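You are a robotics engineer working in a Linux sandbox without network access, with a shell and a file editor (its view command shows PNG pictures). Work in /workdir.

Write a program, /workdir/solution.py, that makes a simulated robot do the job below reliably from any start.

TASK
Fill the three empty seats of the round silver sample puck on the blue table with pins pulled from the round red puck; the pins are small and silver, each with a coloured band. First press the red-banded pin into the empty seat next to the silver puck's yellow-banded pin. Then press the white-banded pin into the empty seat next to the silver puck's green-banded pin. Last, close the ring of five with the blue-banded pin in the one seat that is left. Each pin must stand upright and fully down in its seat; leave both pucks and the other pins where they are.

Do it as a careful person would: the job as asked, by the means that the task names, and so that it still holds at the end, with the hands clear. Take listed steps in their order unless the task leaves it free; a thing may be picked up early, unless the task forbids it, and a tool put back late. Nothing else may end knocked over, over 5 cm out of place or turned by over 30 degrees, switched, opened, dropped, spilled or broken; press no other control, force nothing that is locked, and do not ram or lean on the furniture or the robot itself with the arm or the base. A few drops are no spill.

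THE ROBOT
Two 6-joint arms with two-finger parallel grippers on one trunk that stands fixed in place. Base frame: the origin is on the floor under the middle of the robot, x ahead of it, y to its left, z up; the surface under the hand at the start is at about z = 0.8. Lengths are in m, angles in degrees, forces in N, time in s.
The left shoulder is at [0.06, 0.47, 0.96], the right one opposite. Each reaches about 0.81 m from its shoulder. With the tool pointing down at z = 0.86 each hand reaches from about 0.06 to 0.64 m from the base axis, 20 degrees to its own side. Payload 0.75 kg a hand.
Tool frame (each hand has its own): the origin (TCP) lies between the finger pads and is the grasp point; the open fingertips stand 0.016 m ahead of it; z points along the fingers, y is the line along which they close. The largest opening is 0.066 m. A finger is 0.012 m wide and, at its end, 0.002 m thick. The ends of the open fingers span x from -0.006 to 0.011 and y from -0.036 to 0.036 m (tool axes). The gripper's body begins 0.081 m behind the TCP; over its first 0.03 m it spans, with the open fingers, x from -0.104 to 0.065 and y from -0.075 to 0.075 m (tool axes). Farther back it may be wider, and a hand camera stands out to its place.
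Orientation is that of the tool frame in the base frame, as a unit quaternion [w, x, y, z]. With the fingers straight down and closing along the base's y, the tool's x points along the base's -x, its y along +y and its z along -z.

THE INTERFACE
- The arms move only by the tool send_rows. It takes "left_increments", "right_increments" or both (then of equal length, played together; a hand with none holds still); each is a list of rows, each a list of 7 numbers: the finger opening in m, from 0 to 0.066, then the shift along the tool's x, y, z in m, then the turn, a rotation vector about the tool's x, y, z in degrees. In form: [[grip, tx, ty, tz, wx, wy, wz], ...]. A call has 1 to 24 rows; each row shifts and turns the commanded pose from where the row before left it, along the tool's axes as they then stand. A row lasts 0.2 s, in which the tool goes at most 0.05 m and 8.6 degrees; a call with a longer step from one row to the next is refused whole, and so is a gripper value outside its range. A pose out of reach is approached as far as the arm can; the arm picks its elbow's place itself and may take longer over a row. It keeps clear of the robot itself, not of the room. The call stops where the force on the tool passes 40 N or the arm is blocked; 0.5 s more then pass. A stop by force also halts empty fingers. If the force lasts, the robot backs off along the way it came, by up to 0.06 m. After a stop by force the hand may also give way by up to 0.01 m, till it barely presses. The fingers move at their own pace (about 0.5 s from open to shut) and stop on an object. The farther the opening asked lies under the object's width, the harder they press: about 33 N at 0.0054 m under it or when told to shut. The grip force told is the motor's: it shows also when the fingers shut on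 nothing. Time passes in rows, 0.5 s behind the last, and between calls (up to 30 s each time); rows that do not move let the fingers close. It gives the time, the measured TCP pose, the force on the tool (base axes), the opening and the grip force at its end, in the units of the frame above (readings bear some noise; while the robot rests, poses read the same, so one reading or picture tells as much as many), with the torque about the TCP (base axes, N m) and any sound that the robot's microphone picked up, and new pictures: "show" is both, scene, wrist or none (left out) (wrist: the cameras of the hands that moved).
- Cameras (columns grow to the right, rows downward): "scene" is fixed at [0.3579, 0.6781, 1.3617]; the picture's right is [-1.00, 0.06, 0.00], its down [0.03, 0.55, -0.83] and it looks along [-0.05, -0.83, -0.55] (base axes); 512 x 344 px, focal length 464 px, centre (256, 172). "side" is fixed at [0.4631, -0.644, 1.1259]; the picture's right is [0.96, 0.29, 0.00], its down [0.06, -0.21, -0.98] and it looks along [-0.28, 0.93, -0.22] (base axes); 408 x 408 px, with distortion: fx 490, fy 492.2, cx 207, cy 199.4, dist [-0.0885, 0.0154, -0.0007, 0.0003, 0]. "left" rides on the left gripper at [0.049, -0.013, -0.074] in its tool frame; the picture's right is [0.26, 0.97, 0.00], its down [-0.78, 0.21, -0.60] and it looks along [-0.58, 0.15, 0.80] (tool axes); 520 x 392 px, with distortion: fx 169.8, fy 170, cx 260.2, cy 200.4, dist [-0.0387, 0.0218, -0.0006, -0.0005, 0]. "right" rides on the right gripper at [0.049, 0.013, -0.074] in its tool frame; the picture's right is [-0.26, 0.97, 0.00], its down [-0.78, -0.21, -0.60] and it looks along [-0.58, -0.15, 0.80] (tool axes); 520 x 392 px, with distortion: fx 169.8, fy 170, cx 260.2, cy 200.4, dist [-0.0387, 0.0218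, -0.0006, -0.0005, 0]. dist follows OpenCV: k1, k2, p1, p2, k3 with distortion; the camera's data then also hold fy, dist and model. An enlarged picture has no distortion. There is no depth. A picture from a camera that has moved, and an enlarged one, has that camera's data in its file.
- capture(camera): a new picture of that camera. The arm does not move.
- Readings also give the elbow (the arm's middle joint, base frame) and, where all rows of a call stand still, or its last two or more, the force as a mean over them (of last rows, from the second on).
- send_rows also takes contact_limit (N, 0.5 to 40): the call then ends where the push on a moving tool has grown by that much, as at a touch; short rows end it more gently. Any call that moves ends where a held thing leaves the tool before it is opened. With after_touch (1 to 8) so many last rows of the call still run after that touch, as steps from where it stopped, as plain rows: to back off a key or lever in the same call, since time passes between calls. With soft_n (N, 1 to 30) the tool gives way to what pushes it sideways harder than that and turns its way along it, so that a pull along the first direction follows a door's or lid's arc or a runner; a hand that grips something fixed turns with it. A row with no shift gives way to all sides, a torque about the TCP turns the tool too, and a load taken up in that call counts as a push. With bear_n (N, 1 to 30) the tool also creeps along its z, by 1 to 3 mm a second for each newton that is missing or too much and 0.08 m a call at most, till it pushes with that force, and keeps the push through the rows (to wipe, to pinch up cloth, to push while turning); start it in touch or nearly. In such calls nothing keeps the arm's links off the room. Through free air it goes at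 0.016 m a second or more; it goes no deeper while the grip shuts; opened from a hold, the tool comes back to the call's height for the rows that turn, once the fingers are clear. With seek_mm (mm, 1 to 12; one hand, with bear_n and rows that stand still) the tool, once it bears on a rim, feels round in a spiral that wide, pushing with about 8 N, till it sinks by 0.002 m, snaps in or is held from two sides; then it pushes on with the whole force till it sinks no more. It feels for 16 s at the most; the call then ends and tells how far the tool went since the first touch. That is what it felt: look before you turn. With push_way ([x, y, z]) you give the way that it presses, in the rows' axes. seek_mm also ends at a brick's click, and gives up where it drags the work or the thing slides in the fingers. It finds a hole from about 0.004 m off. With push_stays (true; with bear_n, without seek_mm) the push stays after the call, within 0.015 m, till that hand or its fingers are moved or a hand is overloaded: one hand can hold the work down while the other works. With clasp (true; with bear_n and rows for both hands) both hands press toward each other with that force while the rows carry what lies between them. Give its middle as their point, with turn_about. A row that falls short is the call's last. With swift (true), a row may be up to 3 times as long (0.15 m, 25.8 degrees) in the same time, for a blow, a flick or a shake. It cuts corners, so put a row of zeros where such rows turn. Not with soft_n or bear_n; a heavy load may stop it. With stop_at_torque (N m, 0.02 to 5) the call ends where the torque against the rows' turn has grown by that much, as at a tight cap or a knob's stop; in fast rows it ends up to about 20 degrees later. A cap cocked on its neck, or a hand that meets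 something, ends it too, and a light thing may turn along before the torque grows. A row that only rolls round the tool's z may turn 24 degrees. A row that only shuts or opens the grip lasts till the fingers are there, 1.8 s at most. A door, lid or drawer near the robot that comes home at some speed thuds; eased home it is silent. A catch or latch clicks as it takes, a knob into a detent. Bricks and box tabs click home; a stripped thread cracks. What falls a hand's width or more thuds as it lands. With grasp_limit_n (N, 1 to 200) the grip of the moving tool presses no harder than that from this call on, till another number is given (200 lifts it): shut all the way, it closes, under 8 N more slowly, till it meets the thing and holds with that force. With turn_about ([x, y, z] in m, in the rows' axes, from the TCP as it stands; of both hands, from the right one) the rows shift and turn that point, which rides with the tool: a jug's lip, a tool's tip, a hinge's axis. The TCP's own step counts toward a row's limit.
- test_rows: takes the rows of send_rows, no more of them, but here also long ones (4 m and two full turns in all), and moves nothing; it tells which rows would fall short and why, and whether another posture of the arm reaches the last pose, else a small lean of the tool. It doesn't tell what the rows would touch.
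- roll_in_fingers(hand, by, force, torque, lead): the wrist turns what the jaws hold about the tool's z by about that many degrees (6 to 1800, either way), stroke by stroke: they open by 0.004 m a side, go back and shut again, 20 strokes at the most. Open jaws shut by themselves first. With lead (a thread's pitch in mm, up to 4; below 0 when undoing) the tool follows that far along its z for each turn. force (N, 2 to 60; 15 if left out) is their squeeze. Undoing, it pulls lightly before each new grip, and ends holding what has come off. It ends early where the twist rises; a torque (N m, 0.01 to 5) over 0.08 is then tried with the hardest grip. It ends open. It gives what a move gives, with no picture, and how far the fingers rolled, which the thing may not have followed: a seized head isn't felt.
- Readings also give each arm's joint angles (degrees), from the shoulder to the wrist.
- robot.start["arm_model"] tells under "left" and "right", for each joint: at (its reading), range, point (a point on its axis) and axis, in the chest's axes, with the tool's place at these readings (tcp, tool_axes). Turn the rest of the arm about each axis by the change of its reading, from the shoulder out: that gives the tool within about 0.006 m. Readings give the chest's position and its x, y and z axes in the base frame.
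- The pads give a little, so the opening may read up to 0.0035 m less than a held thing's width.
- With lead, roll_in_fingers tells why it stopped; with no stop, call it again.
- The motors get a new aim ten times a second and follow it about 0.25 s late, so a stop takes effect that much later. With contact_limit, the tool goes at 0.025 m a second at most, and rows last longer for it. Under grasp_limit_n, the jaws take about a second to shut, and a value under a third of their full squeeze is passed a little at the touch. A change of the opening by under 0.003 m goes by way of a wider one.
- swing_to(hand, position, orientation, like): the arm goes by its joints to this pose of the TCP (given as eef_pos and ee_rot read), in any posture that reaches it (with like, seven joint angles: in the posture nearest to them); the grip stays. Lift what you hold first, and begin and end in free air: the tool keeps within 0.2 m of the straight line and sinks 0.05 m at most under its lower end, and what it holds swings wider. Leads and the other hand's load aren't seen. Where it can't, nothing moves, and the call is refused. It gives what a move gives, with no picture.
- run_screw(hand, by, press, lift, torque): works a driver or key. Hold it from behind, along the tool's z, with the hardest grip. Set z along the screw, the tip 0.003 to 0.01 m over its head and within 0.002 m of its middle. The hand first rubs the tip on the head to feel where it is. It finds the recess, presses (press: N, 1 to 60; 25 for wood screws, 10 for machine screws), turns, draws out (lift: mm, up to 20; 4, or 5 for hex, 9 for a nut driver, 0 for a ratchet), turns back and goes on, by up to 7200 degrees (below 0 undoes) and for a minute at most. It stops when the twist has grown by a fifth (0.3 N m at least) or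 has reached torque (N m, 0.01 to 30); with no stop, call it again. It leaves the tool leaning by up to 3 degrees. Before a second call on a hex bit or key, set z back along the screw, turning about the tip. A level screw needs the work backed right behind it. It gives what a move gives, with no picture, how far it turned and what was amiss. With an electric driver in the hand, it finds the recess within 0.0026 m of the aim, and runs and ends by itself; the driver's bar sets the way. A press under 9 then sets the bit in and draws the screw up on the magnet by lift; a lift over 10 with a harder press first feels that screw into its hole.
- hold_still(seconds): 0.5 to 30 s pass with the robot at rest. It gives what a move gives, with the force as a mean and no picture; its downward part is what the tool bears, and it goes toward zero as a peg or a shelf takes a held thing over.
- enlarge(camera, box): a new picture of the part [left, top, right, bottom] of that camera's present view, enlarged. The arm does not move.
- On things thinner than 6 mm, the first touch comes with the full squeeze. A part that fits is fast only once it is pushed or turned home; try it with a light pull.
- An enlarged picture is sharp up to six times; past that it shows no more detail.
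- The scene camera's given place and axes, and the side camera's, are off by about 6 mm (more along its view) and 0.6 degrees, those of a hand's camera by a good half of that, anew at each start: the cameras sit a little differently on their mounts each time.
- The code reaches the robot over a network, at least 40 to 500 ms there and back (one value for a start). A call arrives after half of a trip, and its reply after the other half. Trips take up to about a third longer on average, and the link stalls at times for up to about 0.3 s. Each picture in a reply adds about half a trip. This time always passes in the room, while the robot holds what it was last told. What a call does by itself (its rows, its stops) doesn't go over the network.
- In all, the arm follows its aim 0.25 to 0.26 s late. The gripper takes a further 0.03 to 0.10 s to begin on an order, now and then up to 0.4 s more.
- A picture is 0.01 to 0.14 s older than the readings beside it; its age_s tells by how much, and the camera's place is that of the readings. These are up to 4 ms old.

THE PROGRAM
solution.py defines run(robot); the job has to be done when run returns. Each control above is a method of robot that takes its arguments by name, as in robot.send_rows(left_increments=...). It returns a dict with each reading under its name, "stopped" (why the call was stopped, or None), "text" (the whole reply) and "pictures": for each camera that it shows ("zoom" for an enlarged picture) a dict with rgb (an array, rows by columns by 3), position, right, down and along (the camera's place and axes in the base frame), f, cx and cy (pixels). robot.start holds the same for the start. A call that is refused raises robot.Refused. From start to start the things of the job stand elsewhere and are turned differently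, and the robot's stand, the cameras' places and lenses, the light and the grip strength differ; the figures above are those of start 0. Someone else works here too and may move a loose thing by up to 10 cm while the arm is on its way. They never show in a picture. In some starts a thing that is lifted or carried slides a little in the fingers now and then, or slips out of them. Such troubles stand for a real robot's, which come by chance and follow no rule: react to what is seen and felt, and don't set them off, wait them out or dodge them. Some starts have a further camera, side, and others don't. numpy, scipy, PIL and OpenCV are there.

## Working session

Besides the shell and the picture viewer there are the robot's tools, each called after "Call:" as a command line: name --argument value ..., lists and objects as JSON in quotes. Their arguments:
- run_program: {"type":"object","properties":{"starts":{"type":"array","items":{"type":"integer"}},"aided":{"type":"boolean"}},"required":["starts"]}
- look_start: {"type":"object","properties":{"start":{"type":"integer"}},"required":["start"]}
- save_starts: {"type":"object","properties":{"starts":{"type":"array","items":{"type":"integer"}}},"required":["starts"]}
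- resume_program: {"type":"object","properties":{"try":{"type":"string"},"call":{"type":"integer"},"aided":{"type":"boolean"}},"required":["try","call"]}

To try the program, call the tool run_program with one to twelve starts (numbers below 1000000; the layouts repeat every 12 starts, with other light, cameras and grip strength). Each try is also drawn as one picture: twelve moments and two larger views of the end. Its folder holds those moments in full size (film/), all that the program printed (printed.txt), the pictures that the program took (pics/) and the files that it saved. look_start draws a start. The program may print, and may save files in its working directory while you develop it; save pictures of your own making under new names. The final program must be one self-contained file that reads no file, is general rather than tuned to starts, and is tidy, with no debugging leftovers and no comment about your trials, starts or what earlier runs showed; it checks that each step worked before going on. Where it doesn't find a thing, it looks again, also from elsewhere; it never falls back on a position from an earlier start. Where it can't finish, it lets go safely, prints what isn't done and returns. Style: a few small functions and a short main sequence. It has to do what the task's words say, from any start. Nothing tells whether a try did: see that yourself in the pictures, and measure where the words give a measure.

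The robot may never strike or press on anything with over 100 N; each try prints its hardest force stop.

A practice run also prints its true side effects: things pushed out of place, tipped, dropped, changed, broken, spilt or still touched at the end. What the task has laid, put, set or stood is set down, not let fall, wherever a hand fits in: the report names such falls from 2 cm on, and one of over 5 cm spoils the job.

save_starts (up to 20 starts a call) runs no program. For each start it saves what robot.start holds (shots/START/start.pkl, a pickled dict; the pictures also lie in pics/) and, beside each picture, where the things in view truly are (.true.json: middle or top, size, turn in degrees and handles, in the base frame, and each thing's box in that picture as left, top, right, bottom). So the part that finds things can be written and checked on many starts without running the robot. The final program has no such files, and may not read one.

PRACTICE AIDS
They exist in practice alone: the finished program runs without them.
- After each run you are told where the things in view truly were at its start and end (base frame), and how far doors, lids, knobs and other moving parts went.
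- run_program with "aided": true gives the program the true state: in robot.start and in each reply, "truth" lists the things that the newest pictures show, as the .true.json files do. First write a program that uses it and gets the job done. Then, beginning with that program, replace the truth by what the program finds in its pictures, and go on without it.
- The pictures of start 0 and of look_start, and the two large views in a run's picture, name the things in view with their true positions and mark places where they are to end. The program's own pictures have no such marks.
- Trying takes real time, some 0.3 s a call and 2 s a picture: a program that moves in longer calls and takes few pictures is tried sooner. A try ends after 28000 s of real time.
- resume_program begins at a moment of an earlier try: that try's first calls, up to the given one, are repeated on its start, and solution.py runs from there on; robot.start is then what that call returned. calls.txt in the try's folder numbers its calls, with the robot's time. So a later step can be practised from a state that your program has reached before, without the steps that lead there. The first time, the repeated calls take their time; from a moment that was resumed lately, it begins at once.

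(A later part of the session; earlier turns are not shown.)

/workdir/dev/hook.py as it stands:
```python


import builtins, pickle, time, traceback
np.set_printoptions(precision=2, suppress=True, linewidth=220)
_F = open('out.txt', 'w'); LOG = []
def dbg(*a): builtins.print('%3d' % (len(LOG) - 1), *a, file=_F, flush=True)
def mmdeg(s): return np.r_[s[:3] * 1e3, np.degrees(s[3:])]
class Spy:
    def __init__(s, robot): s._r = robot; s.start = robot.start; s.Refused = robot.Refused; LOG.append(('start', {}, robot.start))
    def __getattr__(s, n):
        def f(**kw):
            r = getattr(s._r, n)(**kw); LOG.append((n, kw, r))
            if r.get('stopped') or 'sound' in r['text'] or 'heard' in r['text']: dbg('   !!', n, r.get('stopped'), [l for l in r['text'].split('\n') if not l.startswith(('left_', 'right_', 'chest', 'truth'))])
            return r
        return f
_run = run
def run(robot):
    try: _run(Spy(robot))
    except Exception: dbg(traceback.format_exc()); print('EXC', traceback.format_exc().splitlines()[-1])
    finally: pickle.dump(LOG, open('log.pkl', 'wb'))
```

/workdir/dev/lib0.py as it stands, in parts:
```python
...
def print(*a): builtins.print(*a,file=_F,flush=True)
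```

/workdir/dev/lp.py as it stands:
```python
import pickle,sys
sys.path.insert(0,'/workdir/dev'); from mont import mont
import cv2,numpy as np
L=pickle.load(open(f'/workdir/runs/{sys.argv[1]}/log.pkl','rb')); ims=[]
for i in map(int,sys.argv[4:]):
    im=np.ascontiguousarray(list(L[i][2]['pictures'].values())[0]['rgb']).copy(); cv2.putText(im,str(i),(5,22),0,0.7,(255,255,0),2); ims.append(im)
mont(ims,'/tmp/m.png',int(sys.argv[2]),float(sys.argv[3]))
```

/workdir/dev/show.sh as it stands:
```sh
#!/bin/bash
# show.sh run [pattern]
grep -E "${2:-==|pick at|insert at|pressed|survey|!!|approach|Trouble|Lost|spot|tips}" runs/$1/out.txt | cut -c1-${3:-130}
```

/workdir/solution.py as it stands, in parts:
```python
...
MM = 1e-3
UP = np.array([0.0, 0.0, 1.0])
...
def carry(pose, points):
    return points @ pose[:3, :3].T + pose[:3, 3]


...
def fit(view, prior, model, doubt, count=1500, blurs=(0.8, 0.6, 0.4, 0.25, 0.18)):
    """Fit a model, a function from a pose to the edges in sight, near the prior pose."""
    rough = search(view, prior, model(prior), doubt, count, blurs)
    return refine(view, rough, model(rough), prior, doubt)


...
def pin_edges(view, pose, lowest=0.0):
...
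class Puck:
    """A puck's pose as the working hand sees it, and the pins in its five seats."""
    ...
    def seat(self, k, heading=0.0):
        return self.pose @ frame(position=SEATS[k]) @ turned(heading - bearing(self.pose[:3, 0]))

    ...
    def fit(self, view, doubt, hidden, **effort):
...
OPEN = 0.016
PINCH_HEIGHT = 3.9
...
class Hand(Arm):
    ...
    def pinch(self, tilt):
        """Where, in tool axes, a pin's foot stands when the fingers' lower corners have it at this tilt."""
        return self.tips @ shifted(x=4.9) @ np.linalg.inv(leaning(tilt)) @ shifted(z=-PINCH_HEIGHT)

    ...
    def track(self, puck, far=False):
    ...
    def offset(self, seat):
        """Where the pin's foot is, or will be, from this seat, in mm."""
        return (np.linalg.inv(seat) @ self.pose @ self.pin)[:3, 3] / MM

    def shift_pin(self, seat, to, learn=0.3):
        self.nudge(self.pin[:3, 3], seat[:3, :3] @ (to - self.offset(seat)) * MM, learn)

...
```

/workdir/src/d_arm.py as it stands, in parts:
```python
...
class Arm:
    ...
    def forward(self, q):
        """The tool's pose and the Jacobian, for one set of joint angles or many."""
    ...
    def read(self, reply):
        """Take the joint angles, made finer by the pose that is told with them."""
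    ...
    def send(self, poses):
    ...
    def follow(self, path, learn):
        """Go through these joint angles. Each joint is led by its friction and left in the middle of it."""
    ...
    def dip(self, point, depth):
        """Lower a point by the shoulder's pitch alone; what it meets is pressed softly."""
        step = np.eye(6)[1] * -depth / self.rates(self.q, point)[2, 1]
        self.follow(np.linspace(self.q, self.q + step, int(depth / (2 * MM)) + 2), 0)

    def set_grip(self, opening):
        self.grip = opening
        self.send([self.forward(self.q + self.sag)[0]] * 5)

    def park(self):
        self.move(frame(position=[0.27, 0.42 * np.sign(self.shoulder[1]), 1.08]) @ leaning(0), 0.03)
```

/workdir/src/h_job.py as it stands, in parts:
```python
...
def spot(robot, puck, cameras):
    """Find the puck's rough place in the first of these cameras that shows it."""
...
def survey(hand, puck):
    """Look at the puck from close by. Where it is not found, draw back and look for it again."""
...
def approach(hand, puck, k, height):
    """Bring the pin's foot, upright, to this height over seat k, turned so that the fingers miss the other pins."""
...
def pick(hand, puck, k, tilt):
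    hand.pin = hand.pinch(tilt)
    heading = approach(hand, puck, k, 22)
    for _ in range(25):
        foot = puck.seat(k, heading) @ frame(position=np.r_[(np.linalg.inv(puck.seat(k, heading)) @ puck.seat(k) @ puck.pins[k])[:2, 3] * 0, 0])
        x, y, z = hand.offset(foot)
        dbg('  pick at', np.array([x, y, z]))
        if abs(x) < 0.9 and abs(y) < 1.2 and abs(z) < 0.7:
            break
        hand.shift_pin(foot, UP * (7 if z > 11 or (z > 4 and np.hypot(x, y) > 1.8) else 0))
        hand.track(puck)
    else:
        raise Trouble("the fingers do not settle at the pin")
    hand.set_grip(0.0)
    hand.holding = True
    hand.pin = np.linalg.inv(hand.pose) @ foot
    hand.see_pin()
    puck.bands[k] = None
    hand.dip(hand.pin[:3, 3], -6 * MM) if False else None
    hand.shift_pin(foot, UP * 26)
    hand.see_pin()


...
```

View /tmp/m.png

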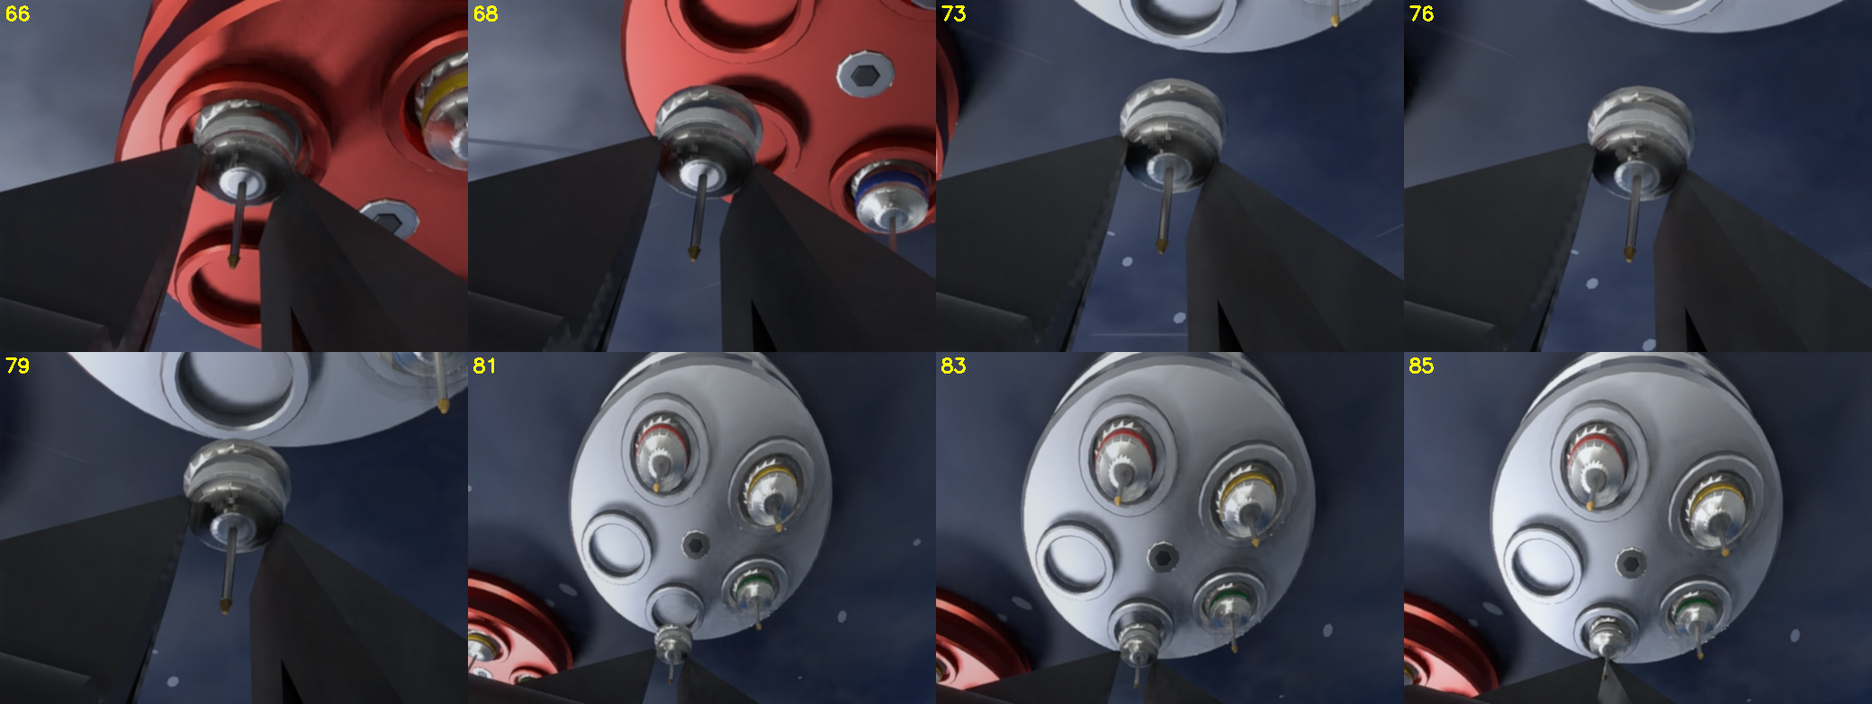

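```bash
cd /workdir; python3 - <<'E'
def sub(f,a,b):
    s=open('src/'+f).read(); assert s.count(a)==1,(f,a,s.count(a)); open('src/'+f,'w').write(s.replace(a,b))
sub('d_arm.py','''        self.send([self.forward(self.q + self.sag)[0]] * 5)
''','''        self.send([self.aim] * 5)

    def relax(self):
        self.follow([self.q, self.q], 0)
''')
sub('h_job.py','''    hand.set_grip(0.0)
    hand.set_grip(OPEN)''','''    hand.relax()
    hand.set_grip(OPEN)''')
E
cat > dev/x1.py <<'E'

def run(robot):
    hands = [Hand(robot, name) for name in ("left", "right")]
    red = Puck("red"); spot(robot, red, ["scene"])
    hand = hands[1]; hands[0].park()
    survey(hand, red); k = red.bands.index('white')
    hand.pin = hand.pinch(21); heading = approach(hand, red, k, 22)
    def go(x, z):
        for _ in range(8):
            e = hand.offset(red.seat(k, heading)) - [x, 0, z - PINCH_HEIGHT]
            if abs(e[0]) < 0.6 and abs(e[1]) < 0.8 and abs(e[2]) < 0.4: break
            hand.shift_pin(red.seat(k, heading), np.array([x, 0, z - PINCH_HEIGHT])); hand.track(red)
    def pinat():
        v = hand.track(red); p, q = fit(v, red.seat(k, heading), lambda p: pin_edges(v, p, 3), np.diag([0.8 * MM, 0.8 * MM, 0.1 * MM, 0.03, 0.03, 0.01]))
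        return carry(np.linalg.inv(p) @ hand.pose @ hand.tips, np.array([4.9 * MM, 0, 0])) / MM, hand.offset(red.seat(k, heading)) + [0, 0, PINCH_HEIGHT]
    go(0, 12)
    for x, z in ((0, 9), (0, 8), (0, 7), (0, 6), (0, 5), (3.5, 4), (2, 4), (0, 4), (-2, 4), (-4, 4)):
        go(x, z); a = pinat()[0]; hand.set_grip(0.006 if z > 5.5 else 0); g = hand.gap; f = LOG[-1][2]['right_grasp_force']; b = pinat()[0]; hand.set_grip(OPEN)
        dbg('XX corner from pin', a, '->', b, 'gap', g, f)
    go(0, 4); hand.dip(hand.pin[:3, 3], 5 * MM); dbg('XX on ring', *pinat())
    hand.relax(); dbg('XX relaxed', *pinat()); hand.set_grip(0); dbg('XX shut', *pinat(), hand.gap); hand.set_grip(OPEN); dbg('XX open', *pinat())
    hand.shift_pin(red.seat(k, heading), UP * 30)
E
cat src/*.py dev/x1.py dev/hook.py > solution.py
```

```text
(no output)
```

Call:
run_program --starts '[6]' --aided true

```text
start 6: the program ran to its end; ended at 262 s after 192 calls; force stops 0; side effects: none; picture: runs/012_start6/film.png
truly, at the start (base frame, m): red sample pin middle [0.385, -0.207, 0.831], turned -90.0 degrees; seat of the silver sample puck top [0.415, -0.028, 0.822], turned 81.0 degrees; white sample pin middle [0.365, -0.193, 0.831], turned -90.0 degrees; seat of the silver sample puck top [0.451, -0.01, 0.822], turned 81.0 degrees; blue sample pin middle [0.405, -0.193, 0.831], turned -90.0 degrees; seat of the silver sample puck top [0.44, -0.032, 0.822], turned 81.0 degrees; yellow sample pin middle [0.411, -0.004, 0.831], turned 81.0 degrees; green sample pin middle [0.433, 0.008, 0.831], turned 81.0 degrees; silver sample puck middle [0.43, -0.013, 0.812], turned 81.0 degrees; yellow sample pin middle [0.373, -0.169, 0.831], turned -90.0 degrees; green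 sample pin middle [0.397, -0.169, 0.831], turned -90.0 degrees; red sample puck middle [0.385, -0.186, 0.812], turned -90.0 degrees; tool head middle [0.605, -0.304, 0.825], turned 147.0 degrees; left shutter lamp middle [0.602, -0.523, 0.885], turned -90.0 degrees; x-ray off button middle [0.738, 0.07, 0.863], slid to -0.0 (shut 0.0, open 0.003); left shutter button middle [0.738, -0.02, 0.863], slid to -0.0 (shut 0.0, open 0.003)
truly, at the end (base frame, m): red sample pin middle [0.396, -0.199, 0.831], turned -91.0 degrees; seat of the silver sample puck top [0.415, -0.028, 0.822], turned 81.0 degrees; white sample pin middle [0.376, -0.185, 0.831], turned -93.0 degrees; seat of the silver sample puck top [0.451, -0.01, 0.822], turned 81.0 degrees; blue sample pin middle [0.416, -0.185, 0.831], turned -91.0 degrees; seat of the silver sample puck top [0.44, -0.032, 0.822], turned 81.0 degrees; yellow sample pin middle [0.384, -0.161, 0.831], turned -91.0 degrees; green sample pin middle [0.409, -0.162, 0.831], turned -91.0 degrees; red sample puck middle [0.396, -0.178, 0.812], turned -91.0 degrees; silver sample puck middle [0.43, -0.013, 0.812], turned 81.0 degrees; yellow sample pin middle [0.411, -0.004, 0.831], turned 81.0 degrees; green sample pin middle [0.433, 0.008, 0.831], turned 81.0 degrees; tool head middle [0.605, -0.304, 0.825], turned 147.0 degrees; scan button middle [0.738, -0.2, 0.863], slid to -0.0 (shut 0.0, open 0.003); right shutter button middle [0.738, -0.11, 0.863], slid to -0.0 (shut 0.0, open 0.003); left shutter button middle [0.738, -0.02, 0.863], slid to -0.0 (shut 0.0, open 0.003)
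truly, parts that move: x-ray off button slides from 0 (shut) to 3 (open) mm: -0 at the start, -0 to -0 on the way, -0 at the end; left shutter button slides from 0 (shut) to 3 (open) mm: -0 at the start, -0 to -0 on the way, -0 at the end; scan button slides from 0 (shut) to 3 (open) mm: -0 at the start, -0 to -0 on the way, -0 at the end; right shutter button slides from 0 (shut) to 3 (open) mm: -0 at the start, -0 to -0 on the way, -0 at the end
```

```bash
cd /workdir; dev/show.sh 012_start6 "XX|tips|Trace|Error|!!" 150
```

```text
  6   tips 0.91 [-1.65  0.42  2.65 -0.19  0.01  0.28]
 49 XX corner from pin [ 1.85  0.35 11.89] -> [ 1.96 -0.36 11.82] gap 0.006 0.0
 69 XX corner from pin [ 1.02  0.31 10.95] -> [ 0.21  0.33 10.68] gap 0.006 0.0
 89 XX corner from pin [ 1.63 -0.11  9.97] -> [ 1.5  -0.5   9.94] gap 0.0061 0.0
109 XX corner from pin [2.06 0.03 8.23] -> [ 4.1  -0.72  8.3 ] gap 0.0058 0.1
129 XX corner from pin [ 0.57 -0.49  7.86] -> [1.   0.12 9.02] gap 0.0 23.0
149 XX corner from pin [ 3.58 -0.47  4.32] -> [10.09 -1.15  4.08] gap 0.0002 18.0
157 XX corner from pin [1.93 0.22 4.01] -> [ 1.88 -0.03  4.03] gap 0.0092 23.1
163 XX corner from pin [ 0.2  -0.31  4.37] -> [0.3  0.1  4.37] gap 0.0095 23.2
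169 XX corner from pin [-1.66  0.57  4.31] -> [-1.7   0.13  4.34] gap 0.0095 23.3
179 XX corner from pin [-3.34  0.27  4.05] -> [-2.86  0.08  4.22] gap 0.0094 23.0
185 XX on ring [-1.22 -0.26  3.84] [-0.15 -0.48  3.85]
187 XX relaxed [-1.22 -0.25  3.94] [-0.16 -0.49  3.95]
189 XX shut [-1.11  0.04  4.03] [-1.47 -0.54  4.03] 0.0095
191 XX open [-0.89  0.4   4.11] [-1.02 -0.4   4.12]
```

```bash
cd /workdir; sed -n '14,75p' runs/012_start6/out.txt | cut -c1-150; python3 dev/lp.py 012_start6 4 0.9 23 29 47 67 87 107 127 147
```

```text
  9   approach red 3 cost 0.5 clr 7.6 el 120 w 25 sw -10
 10       dq [ 4.28  1.83  0.21 -8.17  1.16 17.92] miss [ 0.08  0.21 -0.23 -0.05  0.21 -0.13] sag [-0.01 -0.4  -0.06  0.14 -0.14 -0.18]
 11     fit red q 0.61 [ 0.31 -0.31  0.55 -0.02  0.04 -0.08]
 11   coarse [ 0.23  0.86 32.91 -0.15  0.13  0.21]
 12       dq [-0.15  1.24  0.89 -0.4  -2.26  0.61] miss [-0.18  0.02  0.1  -0.09 -0.14 -0.  ] sag [-0.05 -0.51  0.05  0.17 -0.24 -0.12]
 13     fit red q 0.62 [ 0.21  0.13  0.02  0.13 -0.06 -0.09]
 13   coarse [-0.14 -1.41 21.59 -0.13  0.08 -0.1 ]
 14       dq [ 0.    2.08  0.    0.4  -1.41 -0.83] miss [ 0.04 -0.03 -0.06 -0.33 -0.06  0.59] sag [ 0.04 -0.51  0.    0.21 -0.17 -0.12]
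 15     fit red q 0.62 [-0.02 -0.02 -0.23 -0.05 -0.    0.02]
 16       dq [ 0.    0.1   0.    0.16  0.15 -0.15] miss [ 0.07  0.05  0.02 -0.34  0.28  0.36] sag [ 0.03 -0.5   0.02  0.31 -0.15 -0.29]
 17     fit red q 0.61 [-0.19 -0.01 -0.09  0.04  0.03  0.14]
 18       dq [ 0.   -0.05  0.    0.13 -0.26 -0.52] miss [ 0.02 -0.59 -0.08 -0.12 -0.09  0.22] sag [ 0.   -0.52  0.01  0.41 -0.24 -0.4 ]
 19     fit red q 0.61 [ 0.04  0.28  0.19  0.01 -0.04 -0.08]
 20       dq [0.   0.6  0.   0.14 0.17 0.19] miss [ 0.17  0.38 -0.03  0.15  0.07 -0.21] sag [-0.   -0.34  0.04  0.45 -0.21 -0.47]
 21     fit red q 0.62 [-0.03 -0.44 -0.15 -0.    0.1  -0.04]
 22       dq [ 0.   -0.35  0.   -1.02  0.13  2.05] miss [ 0.01 -0.37 -0.06  0.21  0.03 -0.15] sag [-0.05 -0.46  0.05  0.4  -0.23 -0.41]
 23     fit red q 0.62 [ 0.14  0.21 -0.15 -0.06 -0.09  0.03]
 24       dq [ 0.    0.44  0.   -0.27 -0.02  0.8 ] miss [ 0.01  0.29  0.03 -0.2   0.12  0.21] sag [-0.06 -0.34  0.06  0.34 -0.24 -0.36]
 25     fit red q 0.62 [-0.01 -0.1   0.04  0.07  0.02  0.08]
 26       dq [ 0.   -0.32  0.    0.12 -0.14 -0.6 ] miss [-0.02 -0.68 -0.04  0.45 -0.19 -0.62] sag [-0.06 -0.43  0.05  0.4  -0.28 -0.43]
 27     fit red q 0.61 [-0.04  0.12  0.27 -0.04 -0.03 -0.06]
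 28       dq [ 0.    0.66  0.   -0.34  0.27  1.33] miss [ 0.    0.34  0.04 -0.33  0.23  0.33] sag [-0.06 -0.23  0.07  0.27 -0.22 -0.24]
 29     fit red q 0.62 [ 0.08 -0.36 -0.28  0.08  0.06  0.06]
 30       dq [ 0.    0.15  0.    0.05 -0.56 -0.58] miss [-0.02  0.32 -0.05  0.15 -0.   -0.12] sag [-0.06 -0.33  0.06  0.36 -0.29 -0.34]
 31     fit red q 0.63 [0.08 0.21 0.2  0.11 0.01 0.03]
 32       dq [ 0.   -0.32  0.    0.    0.03 -0.18] miss [ 0.   -0.56  0.02 -0.3   0.16  0.47] sag [-0.05 -0.42  0.07  0.32 -0.29 -0.3 ]
 33     fit red q 0.62 [-0.34  0.27 -0.02 -0.04 -0.   -0.01]
 34       dq [ 0.    0.55  0.    0.53 -0.19 -0.91] miss [ 0.01  0.08  0.02  0.03 -0.01 -0.01] sag [-0.05 -0.25  0.06  0.41 -0.34 -0.45]
 35     fit red q 0.63 [ 0.18 -0.14 -0.05 -0.03  0.01 -0.05]
 36       dq [ 0.   -0.08  0.   -0.2  -0.03  0.33] miss [ 0.03 -0.47  0.    0.21 -0.05 -0.13] sag [-0.05 -0.28  0.06  0.4  -0.33 -0.44]
 37     fit red q 0.61 [-0.21 -0.13 -0.09 -0.08 -0.03 -0.12]
 38       dq [ 0.    0.47  0.   -0.29  0.12  1.01] miss [ 0.    0.41  0.08  0.2  -0.04 -0.22] sag [-0.06 -0.14  0.06  0.34 -0.32 -0.4 ]
 39     fit red q 0.64 [ 0.17 -0.26  0.04  0.1   0.05  0.1 ]
 40       dq [ 0.   -0.45  0.   -0.43 -0.05  0.53] miss [-0.01 -0.42  0.03 -0.18  0.07  0.08] sag [-0.06 -0.26  0.03  0.28 -0.31 -0.34]
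 41     fit red q 0.62 [ 0.13  0.24  0.14 -0.03 -0.05 -0.01]
 42       dq [ 0.    0.4   0.    0.25 -0.2  -0.44] miss [-0.02  0.23 -0.03  0.55  0.24 -0.76] sag [-0.06 -0.13  0.02  0.33 -0.33 -0.36]
 43     fit red q 0.63 [-0.24  0.01 -0.29  0.05  0.07 -0.04]
 44       dq [ 0.   -0.18  0.   -0.32 -0.18  0.37] miss [-0.15 -0.36 -0.06  0.42 -0.25 -0.66] sag [-0.05 -0.2   0.03  0.17 -0.4  -0.16]
 45     fit red q 0.62 [ 0.26  0.02  0.25 -0.16 -0.07 -0.05]
 46     fit red q 0.62 [ 0.08  0.07  0.03 -0.01 -0.03  0.05]
 48     fit red q 0.62 [ 0.03 -0.05 -0.01 -0.04  0.03 -0.06]
 49 XX corner from pin [ 1.85  0.35 11.89] -> [ 1.96 -0.36 11.82] gap 0.006 0.0
 50       dq [ 0.    0.51  0.    0.15 -0.19 -0.16] miss [ 0.    0.41  0.    0.02 -0.07  0.14] sag [-0.01 -0.09  0.05  0.04 -0.32  0.04]
 51     fit red q 0.64 [-0.39 -0.02 -0.11  0.2   0.05  0.12]
 52       dq [ 0.   -0.41  0.    0.12  0.15 -0.37] miss [-0.01 -0.41 -0.    0.12  0.25 -0.2 ] sag [-0.01 -0.21  0.05  0.04 -0.3  -0.  ]
 53     fit red q 0.62 [ 0.24 -0.19  0.19 -0.1  -0.04 -0.09]
 54       dq [ 0.    0.39  0.   -0.24 -0.23  0.53] miss [-0.01  0.34 -0.04 -0.31 -0.23  0.13] sag [-0.   -0.09  0.05 -0.   -0.38  0.06]
 55     fit red q 0.63 [ 0.18  0.11 -0.23  0.12  0.03  0.17]
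 56       dq [ 0.   -0.28  0.    0.32  0.21 -0.63] miss [-0.06 -0.42  0.08  0.21 -0.3  -0.45] sag [-0.   -0.19  0.07  0.09 -0.31  0.02]
 57     fit red q 0.61 [-0.38  0.11 -0.09 -0.14 -0.04 -0.02]
 58       dq [ 0.    0.38  0.    0.23  0.19 -0.07] miss [-0.08  0.52  0.02  0.26 -0.1  -0.58] sag [ 0.02 -0.07  0.04  0.03 -0.22  0.16]
 59     fit red q 0.65 [ 0.26 -0.08  0.09  0.14  0.03  0.09]
 60       dq [ 0.   -0.54  0.   -0.09  0.01 -0.12] miss [ 0.   -0.57  0.02 -0.01  0.   -0.06] sag [ 0.04 -0.22  0.04 -0.05 -0.19  0.33]
 61     fit red q 0.61 [-0.22  0.01  0.03 -0.15 -0.02 -0.13]
 62       dq [ 0.    0.55  0.    0.12 -0.    0.06] miss [-0.    0.32  0.04  0.08  0.11  0.24] sag [ 0.04 -0.05  0.03 -0.05 -0.19  0.35]
 63     fit red q 0.64 [-0.   -0.14  0.12  0.17  0.06  0.07]
 64       dq [ 0.   -0.36  0.   -0.17 -0.12  0.02] miss [-0.02 -0.44  0.1  -0.02 -0.29 -0.1 ] sag [ 0.04 -0.15  0.02 -0.07 -0.22  0.27]
 65     fit red q 0.61 [ 0.26  0.07 -0.09 -0.14 -0.04 -0.08]
 66     fit red q 0.60 [ 0.13  0.1   0.15 -0.02 -0.04 -0.02]
 68     fit red q 0.63 [-0.13  0.03 -0.19 -0.09  0.14 -0.06]
 69 XX corner from pin [ 1.02  0.31 10.95] -> [ 0.21  0.33 10.68] gap 0.006 0.0
 70       dq [ 0.    0.52  0.    0.42 -0.37 -0.86] miss [ 0.13  0.38  0.05 -0.79 -0.24  1.16] sag [ 0.05 -0.02 -0.01 -0.07 -0.14  0.31]Traceback (most recent call last):
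  File "/workdir/dev/lp.py", line 6, in <module>
    im=np.ascontiguousarray(list(L[i][2]['pictures'].values())[0]['rgb']).copy(); cv2.putText(im,str(i),(5,22),0,0.7,(255,255,0),2); ims.append(im)
                            ~~~~~~~~~~~~~~~~~~~~~~~~~~~~~~~~~~^^^
IndexError: list index out of range
```

View /tmp/m.png

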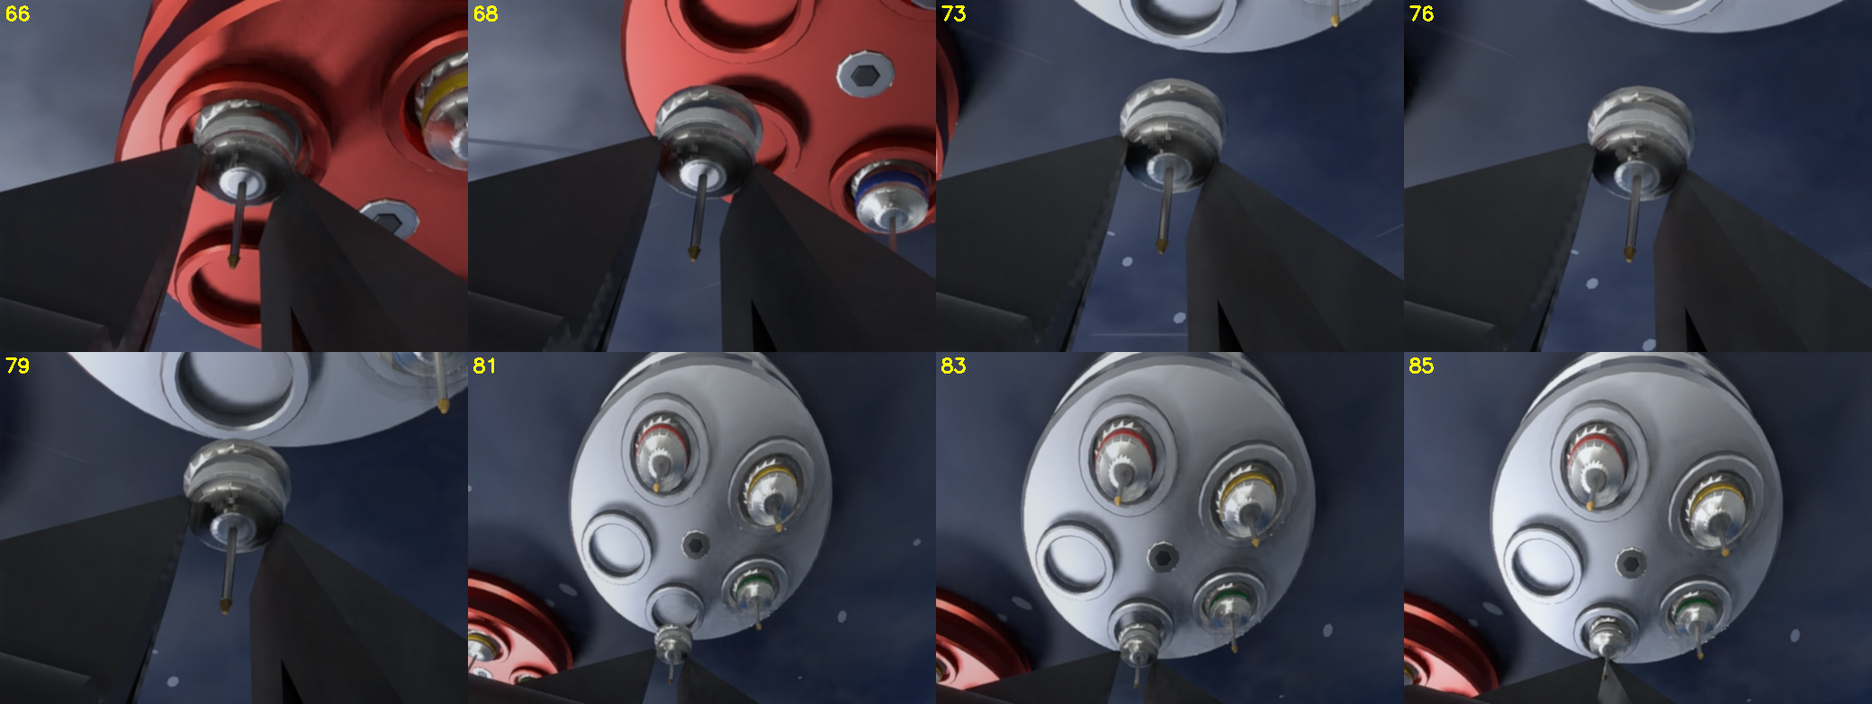

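```bash
cd /workdir; cat > dev/fr.py <<'E'
import re,sys,numpy as np
np.set_printoptions(precision=2,suppress=True,linewidth=200)
F=np.array([0.16,1.3,0.45,0.15,0.28,0.15])
for run in sys.argv[1:]:
    R=[]
    for l in open(f'runs/{run}/out.txt'):
        if ' dq [' in l: R.append([np.array(x.split(),float) for x in re.findall(r'\[([^\]]*)\]',l)])
    R=np.array(R[3:]); dq,miss,sag=R[:,0],R[:,1],R[:,2]; o=run
    for j in range(6):
        e=sag[:,j]+np.sign(dq[:,j])*F[j]-miss[:,j]; a,b=e[dq[:,j]>0.25],e[dq[:,j]<-0.25]
        mad=lambda x:1.48*np.median(abs(x-np.median(x)))
        o+=' | %d: %.2f±%.2f %.2f±%.2f'%(j,np.median(a),mad(a),np.median(b),mad(b)) if len(a) and len(b) else ' | -'
    print(o)
E
python3 dev/fr.py 011_start1 011_start4 011_start7 012_start6; grep -E "fit red|XX" runs/012_start6/out.txt | awk -F'[][]' '{split($2,a," "); if (/XX/ || a[1]^2+a[2]^2>0.8) print}' | cut -c1-110;  python3 dev/lp.py 012_start6 4 0.9 107 109 127 129 147 149 157 185
```

```text
011_start1 | 0: 0.22±0.10 0.04±0.18 | 1: 0.24±0.31 -2.43±0.31 | 2: 1.10±0.33 0.34±0.56 | 3: -0.20±0.25 -0.77±0.49 | 4: -0.16±0.34 -0.78±0.21 | 5: 0.59±0.55 0.02±0.52
011_start4 | 0: 0.14±0.04 -0.13±0.04 | 1: 0.65±0.15 -1.80±0.46 | 2: 0.38±0.04 -0.51±0.12 | 3: 0.18±0.29 -0.04±0.27 | 4: 0.02±0.27 -0.41±0.18 | 5: 0.30±0.31 0.02±0.28
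011_start7 | 0: 0.10±0.06 -0.26±0.07 | 1: 0.27±0.27 -2.38±0.31 | 2: 0.33±0.25 -0.25±0.64 | 3: 0.06±0.55 -0.35±0.34 | 4: 0.05±0.27 -0.40±0.27 | 5: -0.01±0.33 -0.32±0.28
012_start6 | - | 1: 0.87±0.15 -1.10±0.08 | - | 3: 0.32±0.31 0.06±0.25 | 4: -0.16±0.13 -0.46±0.10 | 5: -0.10±0.30 -0.27±0.47
 49 XX corner from pin [ 1.85  0.35 11.89] -> [ 1.96 -0.36 11.82] gap 0.006 0.0
 69 XX corner from pin [ 1.02  0.31 10.95] -> [ 0.21  0.33 10.68] gap 0.006 0.0
 89 XX corner from pin [ 1.63 -0.11  9.97] -> [ 1.5  -0.5   9.94] gap 0.0061 0.0
108     fit red q 0.60 [-3.16 -1.34 -0.26 -0.18 -0.27  0.43]
109 XX corner from pin [2.06 0.03 8.23] -> [ 4.1  -0.72  8.3 ] gap 0.0058 0.1
128     fit red q 0.64 [ 0.29 -0.9  -0.43 -0.35  0.01  0.01]
129 XX corner from pin [ 0.57 -0.49  7.86] -> [1.   0.12 9.02] gap 0.0 23.0
131     fit red q 0.65 [ 3.77  1.52  0.3   0.28  0.03 -0.52]
133     fit red q 0.65 [ 4.55  2.38  0.03  0.06  0.04 -0.58]
135     fit red q 0.64 [ 3.41  2.01  0.28  0.01  0.03 -0.32]
137     fit red q 0.63 [ 2.81  2.52  0.03  0.03 -0.02  0.03]
139     fit red q 0.63 [2.37 1.79 0.04 0.01 0.02 0.05]
141     fit red q 0.64 [ 2.09  1.    0.17  0.07  0.1  -0.01]
143     fit red q 0.64 [ 1.35  1.35 -0.08  0.03  0.03 -0.22]
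148     fit red q 0.54 [-6.3  -2.37 -0.06  0.18 -0.42 -0.18]
149 XX corner from pin [ 3.58 -0.47  4.32] -> [10.09 -1.15  4.08] gap 0.0002 18.0
157 XX corner from pin [1.93 0.22 4.01] -> [ 1.88 -0.03  4.03] gap 0.0092 23.1
163 XX corner from pin [ 0.2  -0.31  4.37] -> [0.3  0.1  4.37] gap 0.0095 23.2
169 XX corner from pin [-1.66  0.57  4.31] -> [-1.7   0.13  4.34] gap 0.0095 23.3
178     fit red q 0.66 [-1.64 -1.25 -0.1  -0.07  0.06 -0.13]
179 XX corner from pin [-3.34  0.27  4.05] -> [-2.86  0.08  4.22] gap 0.0094 23.0
181     fit red q 0.64 [ 0.73  0.55  0.14  0.07 -0.01 -0.12]
185 XX on ring [-1.22 -0.26  3.84] [-0.15 -0.48  3.85]
187 XX relaxed [-1.22 -0.25  3.94] [-0.16 -0.49  3.95]
189     fit red q 0.66 [ 1.07  1.01  0.14 -0.08  0.01  0.09]
189 XX shut [-1.11  0.04  4.03] [-1.47 -0.54  4.03] 0.0095
191 XX open [-0.89  0.4   4.11] [-1.02 -0.4   4.12]Traceback (most recent call last):
  File "/workdir/dev/lp.py", line 6, in <module>
    im=np.ascontiguousarray(list(L[i][2]['pictures'].values())[0]['rgb']).copy(); cv2.putText(im,str(i),(5,22),0,0.7,(255,255,0),2); ims.append(im)
                            ~~~~~~~~~~~~~~~~~~~~~~~~~~~~~~~~~~^^^
IndexError: list index out of range
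```

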